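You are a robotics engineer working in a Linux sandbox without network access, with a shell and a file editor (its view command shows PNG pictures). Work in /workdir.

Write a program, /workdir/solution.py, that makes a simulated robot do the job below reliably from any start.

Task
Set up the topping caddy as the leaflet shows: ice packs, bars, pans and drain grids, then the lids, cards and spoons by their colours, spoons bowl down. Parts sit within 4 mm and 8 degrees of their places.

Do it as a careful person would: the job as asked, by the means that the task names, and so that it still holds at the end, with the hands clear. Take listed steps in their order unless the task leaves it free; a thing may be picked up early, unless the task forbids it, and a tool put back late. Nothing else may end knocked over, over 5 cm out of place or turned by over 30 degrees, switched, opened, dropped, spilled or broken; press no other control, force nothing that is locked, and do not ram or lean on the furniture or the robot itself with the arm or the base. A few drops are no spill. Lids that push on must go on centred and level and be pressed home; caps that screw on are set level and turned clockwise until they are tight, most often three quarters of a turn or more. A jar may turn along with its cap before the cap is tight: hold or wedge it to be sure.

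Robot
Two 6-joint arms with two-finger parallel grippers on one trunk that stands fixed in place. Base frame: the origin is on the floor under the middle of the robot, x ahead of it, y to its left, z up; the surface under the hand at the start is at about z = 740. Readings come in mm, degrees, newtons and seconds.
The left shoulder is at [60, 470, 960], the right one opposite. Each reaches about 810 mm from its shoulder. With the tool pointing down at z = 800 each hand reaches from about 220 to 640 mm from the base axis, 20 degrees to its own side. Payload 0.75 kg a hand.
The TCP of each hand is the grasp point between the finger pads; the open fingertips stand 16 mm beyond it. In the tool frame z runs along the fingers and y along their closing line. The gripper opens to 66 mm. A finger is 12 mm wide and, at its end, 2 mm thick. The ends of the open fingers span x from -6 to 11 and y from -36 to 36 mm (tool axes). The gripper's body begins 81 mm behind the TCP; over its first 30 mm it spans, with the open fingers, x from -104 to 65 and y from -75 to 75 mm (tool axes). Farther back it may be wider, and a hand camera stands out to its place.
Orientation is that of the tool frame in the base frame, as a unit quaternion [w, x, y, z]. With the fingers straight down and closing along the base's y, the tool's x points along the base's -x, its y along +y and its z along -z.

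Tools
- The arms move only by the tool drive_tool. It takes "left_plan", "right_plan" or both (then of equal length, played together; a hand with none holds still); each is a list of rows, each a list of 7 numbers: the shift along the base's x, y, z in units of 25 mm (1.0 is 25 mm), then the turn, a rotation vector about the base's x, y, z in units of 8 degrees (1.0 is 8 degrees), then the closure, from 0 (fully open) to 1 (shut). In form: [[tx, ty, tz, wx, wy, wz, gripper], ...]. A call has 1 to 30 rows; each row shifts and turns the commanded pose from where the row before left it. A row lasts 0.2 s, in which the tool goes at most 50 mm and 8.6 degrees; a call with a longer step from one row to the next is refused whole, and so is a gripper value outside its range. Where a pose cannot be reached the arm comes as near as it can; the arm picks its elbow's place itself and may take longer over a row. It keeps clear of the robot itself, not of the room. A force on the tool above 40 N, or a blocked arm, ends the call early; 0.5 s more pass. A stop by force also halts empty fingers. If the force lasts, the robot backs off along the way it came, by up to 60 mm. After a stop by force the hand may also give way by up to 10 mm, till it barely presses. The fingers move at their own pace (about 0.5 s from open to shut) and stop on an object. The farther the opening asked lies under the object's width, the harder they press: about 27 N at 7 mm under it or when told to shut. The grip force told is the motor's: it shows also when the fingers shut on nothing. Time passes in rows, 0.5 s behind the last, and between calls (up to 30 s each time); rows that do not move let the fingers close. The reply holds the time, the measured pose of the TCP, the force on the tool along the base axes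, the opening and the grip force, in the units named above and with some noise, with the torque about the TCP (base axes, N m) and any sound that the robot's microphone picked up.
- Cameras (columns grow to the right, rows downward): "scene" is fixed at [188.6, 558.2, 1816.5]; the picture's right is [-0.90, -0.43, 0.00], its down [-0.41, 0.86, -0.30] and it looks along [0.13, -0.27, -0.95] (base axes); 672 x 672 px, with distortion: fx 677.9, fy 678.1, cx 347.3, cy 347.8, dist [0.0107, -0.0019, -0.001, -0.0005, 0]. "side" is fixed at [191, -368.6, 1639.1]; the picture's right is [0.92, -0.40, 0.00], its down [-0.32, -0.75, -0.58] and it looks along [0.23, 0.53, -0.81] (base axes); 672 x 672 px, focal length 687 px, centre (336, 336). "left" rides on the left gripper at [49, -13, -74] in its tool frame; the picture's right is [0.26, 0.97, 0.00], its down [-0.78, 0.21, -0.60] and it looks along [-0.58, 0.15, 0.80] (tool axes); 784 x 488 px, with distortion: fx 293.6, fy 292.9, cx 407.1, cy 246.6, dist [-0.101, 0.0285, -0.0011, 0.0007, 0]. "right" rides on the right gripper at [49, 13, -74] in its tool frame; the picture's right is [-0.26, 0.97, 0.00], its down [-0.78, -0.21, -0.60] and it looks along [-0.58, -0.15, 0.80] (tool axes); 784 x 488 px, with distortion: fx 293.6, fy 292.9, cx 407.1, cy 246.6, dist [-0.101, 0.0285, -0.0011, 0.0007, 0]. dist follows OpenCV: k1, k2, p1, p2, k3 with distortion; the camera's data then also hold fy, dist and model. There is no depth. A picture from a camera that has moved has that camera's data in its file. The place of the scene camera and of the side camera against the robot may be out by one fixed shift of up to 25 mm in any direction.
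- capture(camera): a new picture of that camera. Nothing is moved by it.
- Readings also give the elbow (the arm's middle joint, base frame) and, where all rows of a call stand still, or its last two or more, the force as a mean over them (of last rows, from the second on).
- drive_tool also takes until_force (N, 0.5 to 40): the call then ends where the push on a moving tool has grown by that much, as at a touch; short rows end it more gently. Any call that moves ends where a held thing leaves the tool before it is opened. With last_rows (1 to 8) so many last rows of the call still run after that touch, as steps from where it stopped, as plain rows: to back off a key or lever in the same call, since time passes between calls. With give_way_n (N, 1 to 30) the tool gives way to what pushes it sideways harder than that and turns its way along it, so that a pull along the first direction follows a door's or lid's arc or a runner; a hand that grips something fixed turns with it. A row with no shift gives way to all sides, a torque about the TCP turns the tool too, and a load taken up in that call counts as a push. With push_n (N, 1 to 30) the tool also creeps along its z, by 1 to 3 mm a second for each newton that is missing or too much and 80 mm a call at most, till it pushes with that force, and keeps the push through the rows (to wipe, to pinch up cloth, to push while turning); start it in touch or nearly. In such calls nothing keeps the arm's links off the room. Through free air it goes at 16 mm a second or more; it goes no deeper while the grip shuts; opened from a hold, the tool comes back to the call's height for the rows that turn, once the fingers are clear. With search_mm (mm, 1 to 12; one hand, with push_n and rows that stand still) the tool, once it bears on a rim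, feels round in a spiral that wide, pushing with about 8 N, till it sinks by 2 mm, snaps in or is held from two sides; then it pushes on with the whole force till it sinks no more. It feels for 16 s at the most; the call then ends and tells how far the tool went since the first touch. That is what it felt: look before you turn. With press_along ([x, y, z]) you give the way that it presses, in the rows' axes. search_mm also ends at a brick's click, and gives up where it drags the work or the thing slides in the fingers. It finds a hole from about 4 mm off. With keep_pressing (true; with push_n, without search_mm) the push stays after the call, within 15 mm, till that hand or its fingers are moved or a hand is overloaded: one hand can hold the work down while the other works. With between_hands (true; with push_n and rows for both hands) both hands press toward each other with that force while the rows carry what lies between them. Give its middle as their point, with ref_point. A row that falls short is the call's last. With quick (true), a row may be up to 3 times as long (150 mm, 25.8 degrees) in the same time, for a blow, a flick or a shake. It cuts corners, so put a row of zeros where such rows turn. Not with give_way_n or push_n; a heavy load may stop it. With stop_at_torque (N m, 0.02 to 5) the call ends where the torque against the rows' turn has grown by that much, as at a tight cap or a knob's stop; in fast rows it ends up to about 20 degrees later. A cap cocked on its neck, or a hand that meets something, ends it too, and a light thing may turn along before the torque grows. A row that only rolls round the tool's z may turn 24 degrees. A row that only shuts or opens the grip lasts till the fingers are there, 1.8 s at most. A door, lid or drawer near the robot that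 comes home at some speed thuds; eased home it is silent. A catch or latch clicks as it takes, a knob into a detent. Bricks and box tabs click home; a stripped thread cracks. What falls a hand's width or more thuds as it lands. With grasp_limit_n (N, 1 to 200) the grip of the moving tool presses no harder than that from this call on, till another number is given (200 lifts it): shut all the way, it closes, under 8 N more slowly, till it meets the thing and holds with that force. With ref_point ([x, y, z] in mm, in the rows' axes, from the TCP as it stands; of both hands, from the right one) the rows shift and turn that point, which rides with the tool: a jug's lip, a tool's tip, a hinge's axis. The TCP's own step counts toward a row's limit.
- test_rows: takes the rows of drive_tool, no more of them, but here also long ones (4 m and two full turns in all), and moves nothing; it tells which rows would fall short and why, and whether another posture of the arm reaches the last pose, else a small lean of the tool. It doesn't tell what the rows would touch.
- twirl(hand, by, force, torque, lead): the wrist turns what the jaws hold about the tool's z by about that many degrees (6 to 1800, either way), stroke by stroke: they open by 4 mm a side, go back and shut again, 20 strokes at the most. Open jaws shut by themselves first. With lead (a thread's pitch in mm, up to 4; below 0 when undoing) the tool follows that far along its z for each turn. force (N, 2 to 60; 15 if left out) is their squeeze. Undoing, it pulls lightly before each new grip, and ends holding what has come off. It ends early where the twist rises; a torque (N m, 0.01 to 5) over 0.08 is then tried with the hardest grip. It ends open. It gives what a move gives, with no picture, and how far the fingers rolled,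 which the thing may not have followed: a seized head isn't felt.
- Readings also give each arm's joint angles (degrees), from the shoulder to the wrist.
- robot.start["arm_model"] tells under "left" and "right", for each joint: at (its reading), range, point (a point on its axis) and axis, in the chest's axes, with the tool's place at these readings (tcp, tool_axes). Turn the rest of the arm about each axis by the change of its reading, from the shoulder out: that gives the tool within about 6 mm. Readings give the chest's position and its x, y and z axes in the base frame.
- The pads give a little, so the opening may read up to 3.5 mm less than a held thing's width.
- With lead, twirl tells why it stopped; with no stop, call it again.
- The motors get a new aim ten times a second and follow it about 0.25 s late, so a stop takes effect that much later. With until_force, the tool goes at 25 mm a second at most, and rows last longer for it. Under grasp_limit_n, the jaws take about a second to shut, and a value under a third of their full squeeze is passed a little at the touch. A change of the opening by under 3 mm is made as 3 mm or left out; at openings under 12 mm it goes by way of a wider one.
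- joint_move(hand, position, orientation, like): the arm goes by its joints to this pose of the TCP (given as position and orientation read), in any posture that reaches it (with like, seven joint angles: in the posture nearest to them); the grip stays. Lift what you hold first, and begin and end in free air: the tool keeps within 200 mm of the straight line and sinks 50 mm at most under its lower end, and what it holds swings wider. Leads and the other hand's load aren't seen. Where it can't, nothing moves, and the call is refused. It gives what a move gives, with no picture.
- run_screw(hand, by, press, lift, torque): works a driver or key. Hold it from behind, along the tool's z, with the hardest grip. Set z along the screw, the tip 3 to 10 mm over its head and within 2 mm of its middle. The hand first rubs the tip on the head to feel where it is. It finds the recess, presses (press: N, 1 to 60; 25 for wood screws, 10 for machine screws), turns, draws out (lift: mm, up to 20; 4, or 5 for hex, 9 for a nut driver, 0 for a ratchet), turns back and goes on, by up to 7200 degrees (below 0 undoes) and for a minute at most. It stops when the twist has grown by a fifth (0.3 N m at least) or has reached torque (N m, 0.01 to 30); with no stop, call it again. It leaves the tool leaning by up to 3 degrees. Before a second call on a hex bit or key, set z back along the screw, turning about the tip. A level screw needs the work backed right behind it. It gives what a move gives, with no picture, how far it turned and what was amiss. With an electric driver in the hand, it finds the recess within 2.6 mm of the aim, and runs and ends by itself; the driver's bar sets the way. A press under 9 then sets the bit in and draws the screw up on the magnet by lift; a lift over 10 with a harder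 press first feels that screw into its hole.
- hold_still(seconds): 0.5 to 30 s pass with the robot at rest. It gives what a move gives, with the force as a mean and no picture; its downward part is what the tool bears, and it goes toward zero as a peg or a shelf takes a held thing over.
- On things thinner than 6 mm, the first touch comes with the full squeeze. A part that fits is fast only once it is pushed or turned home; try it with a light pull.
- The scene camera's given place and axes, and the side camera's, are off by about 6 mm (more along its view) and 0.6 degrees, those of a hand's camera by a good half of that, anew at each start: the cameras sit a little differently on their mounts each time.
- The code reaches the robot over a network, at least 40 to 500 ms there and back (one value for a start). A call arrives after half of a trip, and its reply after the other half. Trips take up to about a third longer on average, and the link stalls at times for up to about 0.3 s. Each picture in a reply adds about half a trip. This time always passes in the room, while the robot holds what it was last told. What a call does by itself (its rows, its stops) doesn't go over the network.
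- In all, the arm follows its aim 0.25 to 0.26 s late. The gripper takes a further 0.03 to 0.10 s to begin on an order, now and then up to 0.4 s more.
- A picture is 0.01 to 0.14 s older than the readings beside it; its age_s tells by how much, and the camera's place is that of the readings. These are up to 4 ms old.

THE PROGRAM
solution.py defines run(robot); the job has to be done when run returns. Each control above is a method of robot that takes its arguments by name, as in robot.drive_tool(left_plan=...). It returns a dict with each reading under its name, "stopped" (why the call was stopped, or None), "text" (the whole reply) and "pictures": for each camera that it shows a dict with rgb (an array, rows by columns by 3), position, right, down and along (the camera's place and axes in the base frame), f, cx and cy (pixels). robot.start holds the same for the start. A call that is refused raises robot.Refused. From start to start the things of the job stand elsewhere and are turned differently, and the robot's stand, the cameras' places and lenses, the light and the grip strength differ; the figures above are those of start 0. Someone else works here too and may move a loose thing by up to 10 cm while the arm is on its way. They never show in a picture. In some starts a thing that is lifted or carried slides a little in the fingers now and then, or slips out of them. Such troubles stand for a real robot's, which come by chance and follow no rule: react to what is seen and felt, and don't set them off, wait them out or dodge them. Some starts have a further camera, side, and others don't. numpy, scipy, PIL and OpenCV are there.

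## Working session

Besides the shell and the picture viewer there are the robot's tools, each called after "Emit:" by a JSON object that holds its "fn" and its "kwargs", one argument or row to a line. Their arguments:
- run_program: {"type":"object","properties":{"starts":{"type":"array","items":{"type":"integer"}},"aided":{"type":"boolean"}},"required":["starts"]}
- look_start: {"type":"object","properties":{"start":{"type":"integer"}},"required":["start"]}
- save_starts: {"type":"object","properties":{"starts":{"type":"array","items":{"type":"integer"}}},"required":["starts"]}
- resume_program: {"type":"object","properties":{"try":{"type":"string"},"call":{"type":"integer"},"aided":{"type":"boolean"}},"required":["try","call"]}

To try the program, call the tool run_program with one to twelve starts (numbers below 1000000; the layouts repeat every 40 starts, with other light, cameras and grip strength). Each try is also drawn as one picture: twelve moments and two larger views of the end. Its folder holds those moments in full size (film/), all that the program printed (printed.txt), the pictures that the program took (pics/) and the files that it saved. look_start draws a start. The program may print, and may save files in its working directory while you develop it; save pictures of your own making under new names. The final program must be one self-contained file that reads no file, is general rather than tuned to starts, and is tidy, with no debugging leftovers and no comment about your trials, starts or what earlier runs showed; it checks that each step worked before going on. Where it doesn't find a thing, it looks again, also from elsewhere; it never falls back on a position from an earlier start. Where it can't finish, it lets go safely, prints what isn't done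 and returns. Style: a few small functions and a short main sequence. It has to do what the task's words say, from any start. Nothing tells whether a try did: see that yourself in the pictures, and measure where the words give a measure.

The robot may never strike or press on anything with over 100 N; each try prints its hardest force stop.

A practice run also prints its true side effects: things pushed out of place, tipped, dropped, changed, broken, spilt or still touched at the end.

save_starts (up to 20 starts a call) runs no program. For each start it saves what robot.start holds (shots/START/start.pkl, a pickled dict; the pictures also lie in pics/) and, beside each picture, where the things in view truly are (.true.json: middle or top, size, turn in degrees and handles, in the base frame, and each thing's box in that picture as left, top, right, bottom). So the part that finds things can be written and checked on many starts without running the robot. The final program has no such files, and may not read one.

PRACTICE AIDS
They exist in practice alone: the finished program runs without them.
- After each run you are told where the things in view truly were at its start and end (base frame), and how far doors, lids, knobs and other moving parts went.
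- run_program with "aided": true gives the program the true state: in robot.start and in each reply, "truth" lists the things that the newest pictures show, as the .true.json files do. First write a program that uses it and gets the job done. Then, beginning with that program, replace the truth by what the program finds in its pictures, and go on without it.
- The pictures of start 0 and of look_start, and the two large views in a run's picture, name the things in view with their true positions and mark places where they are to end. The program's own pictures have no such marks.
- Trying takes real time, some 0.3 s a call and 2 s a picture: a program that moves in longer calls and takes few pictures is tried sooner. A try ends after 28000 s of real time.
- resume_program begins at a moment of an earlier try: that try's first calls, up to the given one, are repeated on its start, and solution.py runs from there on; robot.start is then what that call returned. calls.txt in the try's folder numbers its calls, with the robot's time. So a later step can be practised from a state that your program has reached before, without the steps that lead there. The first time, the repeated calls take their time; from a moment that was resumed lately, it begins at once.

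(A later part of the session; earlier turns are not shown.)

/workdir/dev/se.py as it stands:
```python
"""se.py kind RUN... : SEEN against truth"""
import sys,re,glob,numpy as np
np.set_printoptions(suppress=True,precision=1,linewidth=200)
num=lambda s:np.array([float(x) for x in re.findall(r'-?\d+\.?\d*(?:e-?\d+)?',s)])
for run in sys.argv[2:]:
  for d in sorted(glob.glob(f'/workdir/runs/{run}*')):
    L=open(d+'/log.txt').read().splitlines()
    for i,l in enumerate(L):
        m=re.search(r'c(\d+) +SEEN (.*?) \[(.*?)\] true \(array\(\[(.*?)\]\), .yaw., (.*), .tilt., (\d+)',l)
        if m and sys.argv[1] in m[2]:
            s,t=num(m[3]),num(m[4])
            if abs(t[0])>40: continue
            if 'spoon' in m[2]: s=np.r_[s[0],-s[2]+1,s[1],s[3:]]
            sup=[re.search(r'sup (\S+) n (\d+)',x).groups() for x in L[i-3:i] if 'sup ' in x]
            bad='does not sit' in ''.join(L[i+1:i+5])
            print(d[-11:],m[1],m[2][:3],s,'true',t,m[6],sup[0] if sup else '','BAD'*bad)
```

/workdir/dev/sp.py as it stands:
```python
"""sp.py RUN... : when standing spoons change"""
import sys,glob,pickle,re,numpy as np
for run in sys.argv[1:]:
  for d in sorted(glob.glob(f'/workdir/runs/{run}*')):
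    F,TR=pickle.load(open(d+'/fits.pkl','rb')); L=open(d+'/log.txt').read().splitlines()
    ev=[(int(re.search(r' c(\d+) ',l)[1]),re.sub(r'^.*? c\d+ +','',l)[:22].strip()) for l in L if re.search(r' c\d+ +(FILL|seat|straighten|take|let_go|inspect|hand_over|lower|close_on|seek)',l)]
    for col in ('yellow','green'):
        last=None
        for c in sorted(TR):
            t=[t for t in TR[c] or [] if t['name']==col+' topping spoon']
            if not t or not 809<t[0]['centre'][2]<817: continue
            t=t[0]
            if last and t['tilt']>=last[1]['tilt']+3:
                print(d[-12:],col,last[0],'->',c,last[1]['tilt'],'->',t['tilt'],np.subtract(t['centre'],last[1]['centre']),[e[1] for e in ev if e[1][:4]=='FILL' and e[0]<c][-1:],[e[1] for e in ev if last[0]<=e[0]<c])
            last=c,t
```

```bash
cd /workdir; ls; ls runs | tail -20; wc -l src/*; ls dev
```

```text
dev
log.txt
pics
runs
shots
solution.py
src
start0
v
026_start49
026_start54
026_start59
026_start60
026_start67
026_start71
027_start100
027_start111
027_start115
027_start84
027_start87
027_start89
027_start95
027_start99
028_start124
028_start131
028_start140
028_start145
028_start150
028_start158
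    76 src/a_geometry.py
   215 src/b_shapes.py
   402 src/c_vision.py
   306 src/d_arm.py
   165 src/e_table.py
   297 src/f_plan.py
   367 src/g_find.py
   279 src/h_hands.py
   133 src/i_job.py
  2240 total
b1.pkl
b2.pkl
bs.py
build.py
cad.pkl
cad2.pkl
cad3.pkl
cal1.py
cal2.py
cases.pkl
common.py
d8.py
ds.py
e1.py
e2.py
e3.py
e4.py
e5.py
ed.py
ev.py
ev2.py
exp_head.py
fall.py
fe.sh
fing.pkl
kin.py
lg.sh
lib.py
log.txt
m2.py
m_caddy.py
m_caddy2.py
m_caddy3.py
m_fing.py
m_pan.py
m_parts.py
m_spoon.py
meas.py
mv.py
o1.txt
o2.txt
obs0.pkl
obs13.pkl
obs19.pkl
obs21.pkl
obs3.pkl
obs31.pkl
obs4.pkl
obs7.pkl
ov.py
p4.py
p5.py
parts.pkl
pc.py
q1.py
q10.py
q2.py
q3.py
q4.py
q5.py
q6.py
q7.py
q8.py
q9.py
se.py
sim.py
sm.sh
sp.py
src_010
src_013
src_014
src_020
src_023
src_024
src_024b
src_025
st.py
t.py
t2.py
t3.py
t4.py
t5.py
tr.py
worlds.py
x_data.py
x_data2.py
x_drop.py
x_drop2.py
x_feel.py
x_guard.py
x_lim.py
x_log.py
x_mix.py
x_mix2.py
x_only.py
x_probe.py
x_probe2.py
x_probe3.py
x_probe4.py
x_probe5.py
x_probe6.py
x_probe7.py
x_spoon.py
x_strict.py
zo.py
```

```bash
cd /workdir; timeout 100 python dev/sp.py 028 2>&1 | head -60; timeout 100 python dev/se.py spoon 028 2>&1 | head -60
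```

```text
028_start124 yellow 556 -> 560 1 -> 11 [-9.  4. -1.] ['FILL yellow spoon -76.'] ['let_go', 'inspect']
028_start124 green 624 -> 628 1 -> 7 [-1.  6.  0.] ['FILL green spoon 0.0'] ['let_go', 'inspect']
028_start124 green 692 -> 696 1 -> 12 [-7.  1. -2.] ['FILL red spoon 76.0'] ['let_go', 'inspect']
028_start131 yellow 324 -> 328 0 -> 7 [3. 0. 0.] ['FILL yellow spoon -76.'] ['let_go', 'inspect']
028_start140 green 551 -> 555 1 -> 10 [-4. -8. -1.] ['FILL green spoon 0.0'] ['let_go', 'inspect']
028_start145 yellow 377 -> 388 3 -> 14 [ 4. -3. -2.] ['FILL red spoon 76.0'] ['lower', 'seat']
28_start124 562 yel [-5.8  6.  -0.8 -7.4 -4.3  7.6] true [-8.   4.9 -1.5] 11 ('0.76', '102') BAD
28_start124 585 yel [ 0.1  1.5  0.1  1.  -0.8 -0.3] true [-0.1  1.6  0.5] 0 ('0.90', '110') 
28_start124 630 gre [ 0.9  4.2 -0.5 -6.8 -0.9 -0.7] true [ 1.   4.9 -0.5] 7 ('0.90', '115') BAD
28_start124 652 gre [-0.4  0.4 -0.   1.7  0.3  0.5] true [-0.1 -0.   0.5] 1 ('0.87', '118') 
28_start124 712 yel [-0.6  0.4  0.1 -1.4 -2.5 -0.6] true [-0.1  1.6 -0.5] 0 ('0.85', '109') 
28_start124 715 gre [-8.5  2.6 -1.1 -1.2  1.4 11.3] true [-8.1  2.2 -1.5] 12 ('0.36', '111') BAD
28_start124 741 gre [ 0.9  0.9  0.1 -0.3 -0.5 -0.5] true [ 0.9  0.9 -0.5] 0 ('0.92', '119') 
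28_start124 756 yel [-0.8  0.7  0.1 -0.9  0.5 -0.7] true [-0.1  1.6 -0.5] 1 ('0.82', '44') 
28_start124 759 gre [ 1.2  1.7  0.5  0.2 -1.3 -0.1] true [ 0.9  0.9 -0.5] 0 ('0.96', '105') 
28_start131 330 yel [ 0.4  4.5  0.1 -6.1 -1.1 -0.6] true [ 0.2  4.  -0.5] 7 ('0.95', '129') BAD
28_start131 352 yel [ 0.8  0.6  0.4 -1.6 -1.8 -0.9] true [ 1.7  1.3 -0.5] 1 ('0.98', '121') 
28_start131 399 gre [ 1.   1.7  0.  -0.1  0.4 -1. ] true [ 1.2  0.7 -0.5] 1 ('0.89', '133') 
28_start131 459 yel [ 0.5  1.5  0.4 -2.1 -1.3 -1.2] true [ 1.7  1.3 -0.5] 2 ('0.73', '41') 
28_start131 462 gre [ 0.9  2.1  0.1 -0.2  2.1 -0.8] true [ 1.2  0.7 -0.5] 1 ('0.92', '130') 
28_start140 512 yel [ 0.7  1.5  0.1  0.5 -0.1  0. ] true [ 0.5  0.6 -0.5] 0 ('0.90', '114') 
28_start140 559 gre [-7.5  4.4 -1.6 -4.7 -3.9  8.5] true [-7.5  3.8 -1.5] 10 ('0.90', '204') BAD
28_start140 585 gre [ 0.1  2.8 -0.3 -2.2 -9.5  0.9] true [-0.5  1.9 -0.5] 3 ('0.92', '112') 
28_start140 642 yel [ 0.5  1.2  0.1 -1.   0.4 -0.4] true [ 0.5  1.6 -0.5] 1 ('0.88', '48') 
28_start140 645 gre [-0.3  2.4 -0.2 -3.5 -8.   0.3] true [-0.5  1.9 -0.5] 3 ('0.89', '130') 
28_start145 279 yel [ 2.2 -1.7  0.4  2.1 -3.5 -3.1] true [ 2.  -2.   0.5] 3 ('0.90', '133') 
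28_start145 325 gre [ 1.4  1.9  0.3 -0.4 -2.1 -2. ] true [ 1.4  1.4 -0.5] 1 ('0.99', '147') 
28_start145 423 yel [  7.7   4.9  -0.8  -6.7  -7.  -11.1] true [ 7.2  3.1 -2.5] 14 ('0.85', '233') BAD
28_start145 445 yel [ 1.3  0.2  0.8 -0.1  0.5 -0.6] true [ 0.5  0.4 -0.5] 1 ('0.90', '145') 
28_start145 448 gre [ 2.2  3.  -0.1 -2.6  6.4 -2.2] true [ 1.8  3.4 -0.5] 4 ('0.92', '143') 
28_start145 463 yel [  1.5   1.2   0.5   0.4 -14.5  -1.1] true [ 0.5  0.4 -0.5] 1 ('0.74', '106') 
28_start145 466 gre [ 2.6  3.1 -0.4 -3.4 -0.5 -2.1] true [ 1.8  3.4 -0.5] 4 ('0.95', '120') 
28_start150 356 yel [ 0.6  0.3  0.5 -0.9 -3.4 -1.1] true [ 1.   0.9 -0.5] 1 ('0.95', '111') 
28_start150 403 gre [ 0.8  2.1  0.1 -2.2 -3.4 -0.1] true [ 0.   2.9 -0.5] 2 ('0.93', '120') 
28_start150 463 yel [ 1.3  0.9  0.4 -2.5 -1.3 -2. ] true [ 1.   1.9 -0.5] 2 ('0.76', '42') 
28_start150 466 gre [ 0.1  2.   0.3 -3.3  0.  -0.4] true [ 0.   2.9 -0.5] 3 ('0.94', '119') 
28_start158 401 yel [-0.5  0.6  0.5  0.8 -0.2  0.1] true [-0.   1.2  0.5] 1 ('0.97', '126') 
28_start158 461 gre [ 0.1  1.3  0.6  0.9 -0.5 -0.3] true [1.1 1.1 0.5] 0 ('0.92', '118') 
28_start158 519 yel [-0.6  2.2  0.5  0.3  0.9 -0.2] true [-0.   1.2 -0.5] 0 ('0.80', '56') 
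28_start158 522 gre [-0.2  1.5  0.7  0.3  0.4 -0.5] true [ 1.1  1.1 -0.5] 0 ('0.82', '138') 
```

```bash
cd /workdir; cat src/i_job.py src/h_hands.py
```

```text
# ---------------------------------------------------------------- the job

def is_filled(table, slot):
    """Whether a slot's thing sits in it, with a margin that shrinks after setbacks.

    A pan must sit truer, as its lid will follow it.
    """
    if slot.thing is None or slot.thing.place is None:
        return False
    error, points, slack = slot.error(table), corners(slot.shape.bounds), min(0.3 * slot.thing.setbacks, 2)
    aside = np.linalg.norm((middle_of(slot.thing)[:3, 3] - carry(slot.place(table), points.mean(0)))[:2])
    high = carry(slot.thing.place, points)[:, 2].max() - carry(slot.place(table), points)[:, 2].max()
    if slot.shape is SPOON:
        return abs(error[0]) < 3.1 + slack and high < 5 and (abs(error[3:]) < (3.5 + 3 * slack, 45, 4.5 + slack)).all()
    return aside < min((1.9 if slot.shape is PAN else 3.1) + slack, 3.9) and abs(high) < 4 and np.linalg.norm(error[3:]) < 7.5


def choose_thing(table, slot, slots):
    """The like part, not yet used, that lies nearest to the caddy."""
    used = [other.thing for other in slots]
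    spare = [thing for thing in table.of_kind(slot.shape, slot.colour) if thing not in used]
    return min(spare, key=lambda thing: np.inf if thing.place is None else
               np.linalg.norm(thing.place[:3, 3] - table.caddy.place[:3, 3]))


def is_too_far(table, arms, slot):
    """Whether the caddy had better be drawn nearer for a slot."""
    reach = cheapest(ways_to_seat(table, slot, grips(arms, slot.shape))).cost
    return len(table.draws) < 3 and reach >= (np.inf if slot.shape is not CARD else 8 if table.draws else 2.5)


def advance(table, arms, slot):
    """Takes the next step toward filling a slot."""
    thing, holder = slot.thing, next((arm for arm in arms if arm.load), None)
    if holder:
        offer = plan(table, arms, slot, [Offer(0, holder, Grasp(invert(holder.load.place), holder.load.width))])
    elif thing.place is not None:
        offer = plan(table, arms, slot, ways_to_take(table, arms, thing))
    else:
        return seek(table, arms, thing)
    if holder and (np.isinf(offer.cost) or holder.load.catches == len(ASIDE)):
        return set_down(table, holder)
    if not holder and offer.cost > 6 and is_too_far(table, arms, slot):
        return draw_caddy_near(table, arms, slot)
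    if np.isinf(offer.cost):
        return nudge(table, arms, thing)
    clear_way(table, arms, offer.arm)
    if not holder:
        is_sheathed = slot.shape is SPOON and offer.step == "seat" and abs(slot.error(table)).max() < 25
        take(table, thing, offer)
        if offer.arm.load:
            straighten(table, slot, offer) if is_sheathed else lift(table, offer.arm)
    elif offer.step == "seat":
        seat(table, slot, offer)
    elif offer.step == "hand over":
        hand_over(table, offer)
    else:
        put_down(table, offer)


def check(table, arms, slot):
    """Measures how a slot's thing sits, with the hand that is nearest to it."""
    arm = min(arms, key=lambda arm: np.linalg.norm((arm.tool() - slot.place(table))[:3, 3]))
    clear_way(table, arms, arm)
    views, slot.checked = inspect(table, arm, slot.thing), True
    if slot.shape is GRID:    # it may have shifted its pan
        found = refit(table, slot.pan.thing, views)
        slot.pan.thing.place = found.place if found.support > SEEN else slot.pan.thing.place
    if not is_filled(table, slot):
        raise Trouble(f"the {slot.thing} does not sit right")


def fill(table, arms, slot):
    """Works at a slot until its thing has been seen to sit in it."""
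    for _ in range(30):
        is_in = is_filled(table, slot)
        slot.done = is_in and slot.checked
        if slot.done:
            return
        try:
            (check if is_in else advance)(table, arms, slot)
        except Trouble as trouble:
            print(trouble)
            slot.thing.setbacks += 1
    raise DeadEnd(f"the {slot.thing} does not get into its place")


def review(table, arms, slots):
    """Looks once more at what is in the open and may have been knocked; tells whether all was well."""
    in_open = [slot for slot in slots if slot.shape in (LID, CARD, SPOON)]
    setbacks = [slot.thing.setbacks for slot in in_open]
    for slot in in_open:
        slot.checked = False
        fill(table, arms, slot)
    return setbacks == [slot.thing.setbacks for slot in in_open]


def set_up(table, arms, slots):
    for arm in arms:
        park(table, arm)
        find_mount(arm)
    survey(table, arms)
    for slot in slots:
        if slot.shape is SPOON:
            push_caddy_back(table, arms)
        slot.thing = choose_thing(table, slot, slots)
        fill(table, arms, slot)
    for _ in range(3):
        if review(table, arms, slots):
            break


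def finish(table, arms, slots):
    """Leaves the hands empty and clear, and says what is not done."""
    for arm, step in itertools.product(arms, (set_down, park)):
        try:
            if arm.load or step is park:
                step(table, arm)
        except Trouble as trouble:
            print(trouble)
    undone = [Thing(slot.shape, slot.colour) for slot in slots if not slot.done]
    print("not in place: " + ", ".join(map(str, undone)) if undone else "the caddy is set up")


def run(robot):
    table, arms, slots = Table(), [Arm(robot, "left"), Arm(robot, "right")], all_slots()
    try:
        set_up(table, arms, slots)
    except (Trouble, DeadEnd) as trouble:
        print(trouble)
    finish(table, arms, slots)


# ---------------------------------------------------------------- handling things

ASIDE = np.array([(0, 0), (0, 0), (0, 1.8), (0, -1.8), (1.3, 0), (-1.3, 0), (0, 3.2), (0, -3.2)])


def fit_load(arm, views, others):
    """How the load sits in the fingers: about as before, unless the views clearly say otherwise."""
    def fit_about(guess, spread):
        return fit(load, [view.seen_from(arm.mount) for view in views], guess, spread, others, PAD)

    load, others = arm.load, [replace(other, place=invert(arm.tool()) @ other.place) for other in others]
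    near = fit_about(load.taken, (1.2, 0.4, 0.7, 0.8, 2.5, 0.8))
    fits = [fit_about(load.place, (4, 0.6, 4, 1.5, 12, 1.5))]
    if max(near.support, fits[0].support) < (0.8 if load.colour else SEEN):
        fits += [fit_about(PAD @ turned(y=turn) @ invert(PAD) @ load.place, (8, 1.5, 6, 3, 8, 3)) for turn in range(-60, 61, 15)]
    far = max(fits, key=lambda found: found.evidence)
    has_slid = far.support > SEEN and far.evidence > near.evidence + 6 + (0.02 if load.colour else 0.05) * near.count
    return far if has_slid else near, has_slid


def sight_load(table, arm, view, step=None, others=()):
    """Corrects how the load sits in the fingers; tells whether it may be there.

    In doubt the hand takes a step, if it may, and so sees the load against another background.
    """
    found, has_slid = fit_load(arm, [view], others)
    if step is not None and found.count > 25 and (found.support < SURE or has_slid and not arm.load.colour):
        tool = pose(step) @ arm.tool()
        room = clearance(table.relief(15), tool, hand_points(arm.gap, arm.load))
        other = look_from(table, arm, arm.nearest_joints(raised(tool, np.clip(22 - room, 0, 50))))
        found, has_slid = fit_load(arm, [other] if arm.load.colour else [view, other], others)
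    is_seen = found.support > (0.6 if arm.load.colour else 0.5)
    if is_seen and found.count > 25:
        arm.load.place, arm.load.taken = found.place, found.place if has_slid else arm.load.taken
    return is_seen or found.count <= 25


def stand_off(table, tool):
    """A pose behind a grasp where the open hand is clear and can look."""
    relief, points = table.relief(), hand_points(FULL_GAP)
    for distance in (55, 75, 95, 120):
        if clearance(relief, backed(tool, distance), points) > 10:
            break
    return backed(tool, distance)


def close_on(table, thing, place, offer):
    """Brings the fingers round a thing, and shuts them."""
    arm, tool, pads = offer.arm, place @ offer.tool, PAD[:3, 3]
    arm.settle(backed(tool, 12), pads, tool[:3, 2], first=offer.grasp.opening)
    short = arm.push_on(backed(tool, 12), 12 * tool[:3, 2], pads, 1.2)
    if short > 3.5 or np.linalg.norm(arm.miss(tool, pads)) > 6:
        arm.slide(backed(tool, 40))
        raise Trouble(f"the fingers met something at the {thing}")
    taken = invert(offer.grasp.held @ from_twist(offset(tool, arm.tool()) * (1, 0, 1, 0, 1, 0)))
    arm.grip(0)
    if arm.gap < SHUT or abs(arm.gap + 0.7 - offer.grasp.width) > 2.5 + offer.grasp.width / 30:
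        release(table, arm, offer.grasp.width)
        raise Trouble(f"the fingers did not get a good hold of the {thing}")
    arm.load = Load(thing.shape, thing.colour, taken, thing=thing, taken=taken, width=offer.grasp.width)


def release(table, arm, width):
    """Stops pressing, opens the fingers and backs away."""
    tool = arm.tool()
    arm.play([arm.joints] * 2, then=min(width + 11, FULL_GAP))
    arm.creep(backed(tool, 20), 8)
    arm.slide(stand_off(table, tool), then=FULL_GAP)


def let_go(table, arm):
    load, arm.load = arm.load, None
    load.thing.place = arm.tool() @ load.place
    release(table, arm, 30 if load.shape is SPOON else load.width)    # a spoon would follow a finger


def take(table, thing, offer):
    """Looks at a thing from two sides and grips it, unless it lies otherwise than was planned for."""
    arm, before = offer.arm, thing.place
    behind = arm.nearest_joints(stand_off(table, thing.place @ offer.tool))
    aside = best_viewpoint(table, arm, thing, [arm.tool(behind) @ arm.mount])
    views = [look_from(table, arm, joints) for joints in (aside, behind)]
    measure(table, arm, thing, views)
    found = fit(thing, views[1:], thing.place, (0.6, 0.6, 0.3, 0.3, 0.3, 0.5), table.placed(thing), middle_of(thing))
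    if found.support < 0.4:
        raise Trouble(f"the {thing} is not seen from close by")
    if abs(offset(before, found.place)).max() > 5:
        return
    if np.linalg.norm(offset(arm.tool(behind), arm.tool())) > 12:
        travel(table, arm, behind)
    close_on(table, thing, found.place, offer)
    thing.place = None


def lift(table, arm):
    thing, tool = arm.load.thing, arm.tool()
    arm.creep(raised(tool, 30), 12)
    if not sight_load(table, arm, arm.look(), 30 * UP):
        arm.creep(tool)
        let_go(table, arm)
        raise Trouble(f"the {thing} did not come along")


def tool_over(arm, goal, height):
    """The tool's pose with its load some way up from a goal."""
    return pose(goal.way * height) @ goal.place @ invert(arm.load.place)


def height_over(arm, goal):
    """By how much the load's highest corner is still short of a goal."""
    points = corners(arm.load.shape.bounds)
    return ((carry(arm.tool() @ arm.load.place, points) - carry(goal.place, points)) @ goal.way).max()


def hover(table, arm, goal):
    """Carries the load to above its goal and looks at it."""
    before, above = arm.load.place, arm.nearest_joints(tool_over(arm, goal, goal.depth + HOVER))
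    view, along = look_from(table, arm, above), table.caddy.place[:3, 0]
    aside = 75 * along * np.sign(along @ (arm.shoulder - arm.tool()[:3, 3]))    # off the lid of its own colour
    sight_load(table, arm, view, 30 * UP + aside * bool(arm.load.colour))
    if abs(offset(before, arm.load.place)).max() > 8:
        raise Trouble(f"the {arm.load} has slid in the fingers")
    if np.linalg.norm(offset(arm.tool(), arm.tool(above))[:3]) > 45:
        travel(table, arm, above)
    return view


def lower(table, arm, goal, wiggle=0.0):
    """Lowers the load to its goal, wiggling it past the rim; tells whether it got there."""
    foot, home = carry(arm.load.place, arm.load.shape.bounds.mean(0)), tool_over(arm, goal, 0)
    heights = [goal.depth + 2, goal.depth - 3.5, *np.arange(goal.depth - 9, 4, -12), -goal.press]
    arm.settle(pose(goal.way * heights[0]) @ home, foot, -goal.way)
    for before, height in itertools.pairwise(heights):
        slack = 4.5 - min(height, 0)
        if arm.push_on(pose(goal.way * before) @ home, goal.way * (height - before), foot, slack, wiggle * (before > goal.depth)) > slack:
            return False
    if arm.load.colour:    # a grey load does not stand out enough in there
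        sight_load(table, arm, arm.look(), others=table.placed())
    return height_over(arm, goal) < max(goal.depth / 3, 3.5)


def put_down(table, offer):
    hover(table, offer.arm, offer.goal)
    lower(table, offer.arm, offer.goal)
    let_go(table, offer.arm)


def seat(table, slot, offer):
    """Puts the load into its slot; where it has caught before, a little to one side."""
    arm = offer.arm
    if not sight_caddy(table, arm, hover(table, arm, offer.goal)):
        make_sure_of_caddy(table, arm)
        hover(table, arm, offer.goal)
    goal = min(slot.goals(table), key=lambda goal: np.linalg.norm(offset(goal.place, offer.goal.place)))
    aside = table.caddy.place[:3, :2] @ ASIDE[arm.load.catches]
    wiggle = 2.5 if slot.shape in (BAR, LID, CARD) or slot.thing.setbacks else 0
    if not lower(table, arm, replace(goal, place=pose(aside) @ goal.place), wiggle):
        arm.load.catches += 1
        arm.creep(raised(arm.tool(), goal.depth + 20), 10)
        raise Trouble(f"the {slot.thing} did not go in")
    let_go(table, arm)
    slot.thing.place, slot.checked = slot.place(table) if slot.shape is SPOON else goal.place, False


def straighten(table, slot, offer):
    """Sets a spoon upright without taking it out of its sheath."""
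    sight_caddy(table, offer.arm, offer.arm.look())
    lower(table, offer.arm, replace(slot.goals(table)[0], depth=10))
    let_go(table, offer.arm)
    slot.thing.place, slot.checked = slot.place(table), False


def hand_over(table, offer):
    """Passes the load to the other hand in the air."""
    giver, taking, load = offer.arm, offer.taker, offer.arm.load
    taker, tool = taking.arm, offer.goal.place @ invert(load.place)
    waiting = pose(apart(taker, giver)) @ backed(offer.goal.place @ taking.tool, 70)
    travel(table, taker, taker.nearest_joints(waiting), first=FULL_GAP)
    travel(table, giver, giver.nearest_joints(pose(apart(giver, taker)) @ tool))
    giver.slide(tool)
    sight_load(table, giver, giver.look())
    place = giver.tool() @ load.place
    taker.slide(backed(place @ taking.tool, 45))
    found = fit(load, [taker.look()], place, (2, 2, 2, 1.5, 1.5, 1.5), frame=place @ taking.tool @ PAD)
    close_on(table, load.thing, found.place if found.support > 0.4 else place, taking)
    giver.load = None
    giver.grip(min(load.width + 18, FULL_GAP))
    giver.slide(backed(tool, 70))
    sight_load(table, taker, taker.look(), apart(taker, giver) / 3)


def set_down(table, arm):
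    """Leaves the load on a free spot, however it is turned."""
    places, tool = resting_places(table, arm.load.thing), arm.tool()
    points = carry(tool @ arm.load.place, corners(arm.load.shape.bounds))
    tools = np.array([pose(place[:3, 3] - (*points.mean(0)[:2], points[:, 2].min())) @ tool for place in places])
    costs = tool_costs(table.relief(), arm, tools, FULL_GAP, 20) + np.linalg.norm((tools - tool)[:, :3, 3], axis=1) / 100
    if np.isinf(costs.min()):
        raise Trouble(f"there is nowhere to leave the {arm.load}")
    put_down(table, Offer(0, arm, goal=Goal(tools[costs.argmin()] @ arm.load.place)))


def nudge(table, arms, thing):
    """Draws a thing that the fingers cannot get round into the open, with their tips on it."""
    relief, middle = table.relief(12, thing), middle_of(thing)[:3, 3]
    points, front = carry(thing.place, outline_points(corners(thing.shape.bounds), 10)), table.extent()[0, 0]
    step = min((25 * rotation((0, 0, yaw))[0] for yaw in range(0, 360, 30)),
               key=lambda step: (heights_at(relief, points + step) + np.maximum(front - (points + step)[:, 0], 0)).mean())
    arm, above = nearest_arm(arms, middle), middle + np.arange(60, -30, -1)[:, None] * UP
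    spot = above[np.argmax(hidden(carry(invert(thing.place), above), carry(invert(thing.place), above[0]), thing.shape.blocks, 0))]
    tools = pose(spot) @ turned(z=arm.bearing(spot)) @ ATTITUDES @ pose((-PAD[0, 3], 0, -TIP))
    costs = sum(tool_costs(table.relief(0, thing), arm, ends, 0, 20) for ends in (raised(tools, 4), pose(step + 4 * UP) @ tools)) + 16 * (1 + tools[:, 2, 2])
    if np.isinf(costs.min()):
        raise Trouble(f"no hand gets at the {thing}")
    tool = tools[costs.argmin()]
    clear_way(table, arms, arm)
    travel(table, arm, arm.nearest_joints(raised(tool, 30)), then=1)
    arm.settle(raised(tool, 6), PAD[:3, 3], -UP)
    arm.push_on(raised(tool, 6), -12 * UP, PAD[:3, 3], 2)
    arm.go_on(arm.tool(), step - UP, PAD[:3, 3], 0)
    arm.slide(raised(arm.tool(), 50), then=FULL_GAP)
    thing.place = pose(step) @ thing.place
    measure(table, arm, thing, [arm.look()])


def slide_caddy(table, arms, step):
    """Slides the caddy by an empty sheath: by one that is in line, so that it turns little."""
    def price(offer):
        tool = caddy.place @ offer.tool
        lever = np.linalg.norm(np.cross(tool[:3, 3] - caddy.place[:3, 3], unit(step))[2])
        return offer.cost + lever / 40 + strain(offer.arm.joints_for(pose(step) @ tool))

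    caddy = table.caddy
    offer = min(ways_to_take(table, arms, caddy), key=price, default=None)
    if offer is None:
        raise Trouble("no hand gets at the caddy")
    arm = offer.arm
    clear_way(table, arms, arm)
    if not sight_caddy(table, arm, look_from(table, arm, arm.nearest_joints(stand_off(table, caddy.place @ offer.tool)))):
        return make_sure_of_caddy(table, arm)
    close_on(table, caddy, caddy.place, offer)
    arm.load, before = None, middle_of(caddy)
    table.draws.append(step)
    arm.go_on(arm.tool(), step, PAD[:3, 3])
    table.move_caddy(pose(step) @ caddy.place)
    release(table, arm, offer.grasp.width)
    table.move_caddy(seek_caddy(table, arm))
    table.draws[-1] = (middle_of(caddy) - before)[:3, 3]


def free_steps(table):
    """The steps that the caddy can make without meeting anything or leaving the table."""
    relief, front = table.relief(4, table.caddy, *table.contents()), table.extent()[0, 0] - 30
    rim = carry(table.caddy.place, ring(122, 101, 0)[:, :3] + CADDY.bounds.mean(0))
    steps = [length * rotation((0, 0, yaw))[0] for length in (15, 28, 42) for yaw in range(0, 360, 10)]
    steps = [step for step in steps if heights_at(relief, rim + step).max() < TABLE + 1 and (rim + step)[:, 0].min() > front]
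    if not steps:
        raise Trouble("the caddy is hemmed in")
    return steps


def draw_caddy_near(table, arms, slot):
    """Slides the caddy a little way toward the arm that has to reach a slot on its far side."""
    far = slot.place(table)[:3, 3]
    shoulder = nearest_arm(arms, far).shoulder
    slide_caddy(table, arms, min(free_steps(table), key=lambda step: np.linalg.norm(far + step - shoulder)))


def push_caddy_back(table, arms):
    """Brings the caddy back to near where it stood."""
    for _ in range(3):
        moved = sum(table.draws, np.zeros(3))
        if np.linalg.norm(moved) > 45:
            try:
                slide_caddy(table, arms, min(free_steps(table), key=lambda step: np.linalg.norm(moved + step)))
            except Trouble as trouble:
                print(trouble)
```

```bash
cd /workdir; for s in 124 145 131 158; do echo == $s; grep -E "PRINT|TEXT" runs/028_start$s/log.txt | cut -c1-170 | head -40; done
```

```text
== 124
 131  185 c68  PRINT the yellow card was let fall
 244  332 c122  PRINT the yellow card did not go in
 255  351 c130  PRINT the yellow card did not go in
 266  369 c138  PRINT the yellow card did not go in
 277  389 c147  PRINT the yellow card did not go in
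 286  408 c155  PRINT the yellow card did not go in
 324  486 c188  PRINT the green card was let fall
 379  564 c214  PRINT the green card is not where it was
 472  726 c273  PRINT the green card is not where it was
 564  871 c328  PRINT the green card did not go in
 578  890 c337  PRINT the green card did not go in
 591  909 c346  PRINT the green card did not go in
 604  928 c355  PRINT the green card did not go in
 614  946 c364  PRINT the green card did not go in
 649 1019 c395  PRINT the left arm is held up
 656 1028 c399  PRINT the caddy has been moved
 668 1054 c409  PRINT the green card did not go in
 696 1104 c432  PRINT the red card is not where it was
 741 1180 c462  PRINT the red card was let fall
 845 1379 c544  PRINT the yellow spoon did not go in
 859 1414 c562  PRINT the yellow spoon does not sit right
 914 1552 c630  PRINT the green spoon does not sit right
 980 1720 c715  PRINT the green spoon does not sit right
1023 1816 c763  PRINT the caddy is set up
== 145
 116  179 c64  PRINT the yellow card was let fall
 260  397 c152  PRINT the left arm is held up
 272  420 c160  PRINT the green card did not go in
 300  479 c188  PRINT the red card was let fall
 512  902 c364  PRINT the red spoon did not go in
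 525  927 c375  PRINT the red spoon did not go in
 540  952 c386  PRINT the red spoon did not go in
 591 1036 c423  PRINT the yellow spoon does not sit right
 638 1130 c470  PRINT the caddy is set up
== 131
 127  188 c64  PRINT the yellow card was let fall
 289  424 c152  PRINT the green card was let fall
 400  625 c227  PRINT the red card was let fall
 453  712 c254  PRINT the fingers met something at the red card
 554  910 c330  PRINT the yellow spoon does not sit right
 720 1231 c466  PRINT the caddy is set up
== 158
 116  171 c65  PRINT the yellow card was let fall
 218  293 c109    TEXT left hand out of reach, approached as far as the arm can: row 15 (row 15: the arm would meet the other arm; short by 10.0 mm and 1.0 degrees)
 218  293 c109  PRINT the left arm did not get through: out of reach
 224  302 c111    TEXT left hand out of reach, approached as far as the arm can: row 15 (row 15: the arm would meet the other arm; short by 10.0 mm and 1.0 degrees)
 224  302 c111  PRINT the left arm did not get through: out of reach
 231  312 c113    TEXT left hand out of reach, approached as far as the arm can: row 15 (row 15: the arm would meet the other arm; short by 12.0 mm and 2.0 degrees)
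 231  312 c113  PRINT the left arm did not get through: out of reach
 236  322 c115    TEXT left hand out of reach, approached as far as the arm can: row 15 (row 15: the arm would meet the other arm; short by 4.0 mm and 1.0 degrees)
 236  322 c115  PRINT the left arm did not get through: out of reach
 244  335 c118  PRINT the left arm is held up
 251  349 c121  PRINT the left arm is held up
 256  359 c123    TEXT left hand out of reach, approached as far as the arm can: row 15 (row 15: the arm would meet the other arm; short by 5.0 mm and 1.0 degrees)
 256  359 c123  PRINT the left arm did not get through: out of reach
 261  368 c125    TEXT left hand out of reach, approached as far as the arm can: row 15 (row 15: the arm would meet the other arm; short by 4.0 mm and 1.0 degrees)
 261  368 c125  PRINT the left arm did not get through: out of reach
 270  379 c127    TEXT left hand out of reach, approached as far as the arm can: row 20 (row 20: the arm would meet the other arm; short by 19.0 mm and 2.0 degrees)
 270  379 c127  PRINT the left arm did not get through: stopped in row 21 (left hand): the arm was blocked (hand on the other arm); the commanded pose is now the measured
 277  390 c129  PRINT the left arm did not get through: stopped in row 18 (right hand): the force on the tool passed its limit at 40 N (the readings are from after the st
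 284  404 c132  PRINT the left arm is held up
 290  414 c134    TEXT left hand out of reach, approached as far as the arm can: row 16 (row 16: the arm would meet the other arm; short by 25.0 mm and 3.0 degrees)
 290  414 c134  PRINT the left arm did not get through: out of reach
 297  425 c136    TEXT left hand out of reach, approached as far as the arm can: row 20 (row 20: the arm would meet the other arm; short by 15.0 mm and 2.0 degrees)
 297  425 c136  PRINT the left arm did not get through: out of reach
 304  436 c138    TEXT left hand out of reach, approached as far as the arm can: row 17 (row 17: the arm would meet the other arm; short by 21.0 mm and 2.0 degrees)
 304  436 c138  PRINT the left arm did not get through: out of reach
 309  444 c140  PRINT the left arm is held up
 323  465 c145  PRINT the right arm is held up
 378  565 c189  PRINT the green card was let fall
 507  783 c277  PRINT the red card was let fall
 712 1139 c425  PRINT the fingers met something at the green spoon
 820 1359 c526  PRINT the caddy is set up
```

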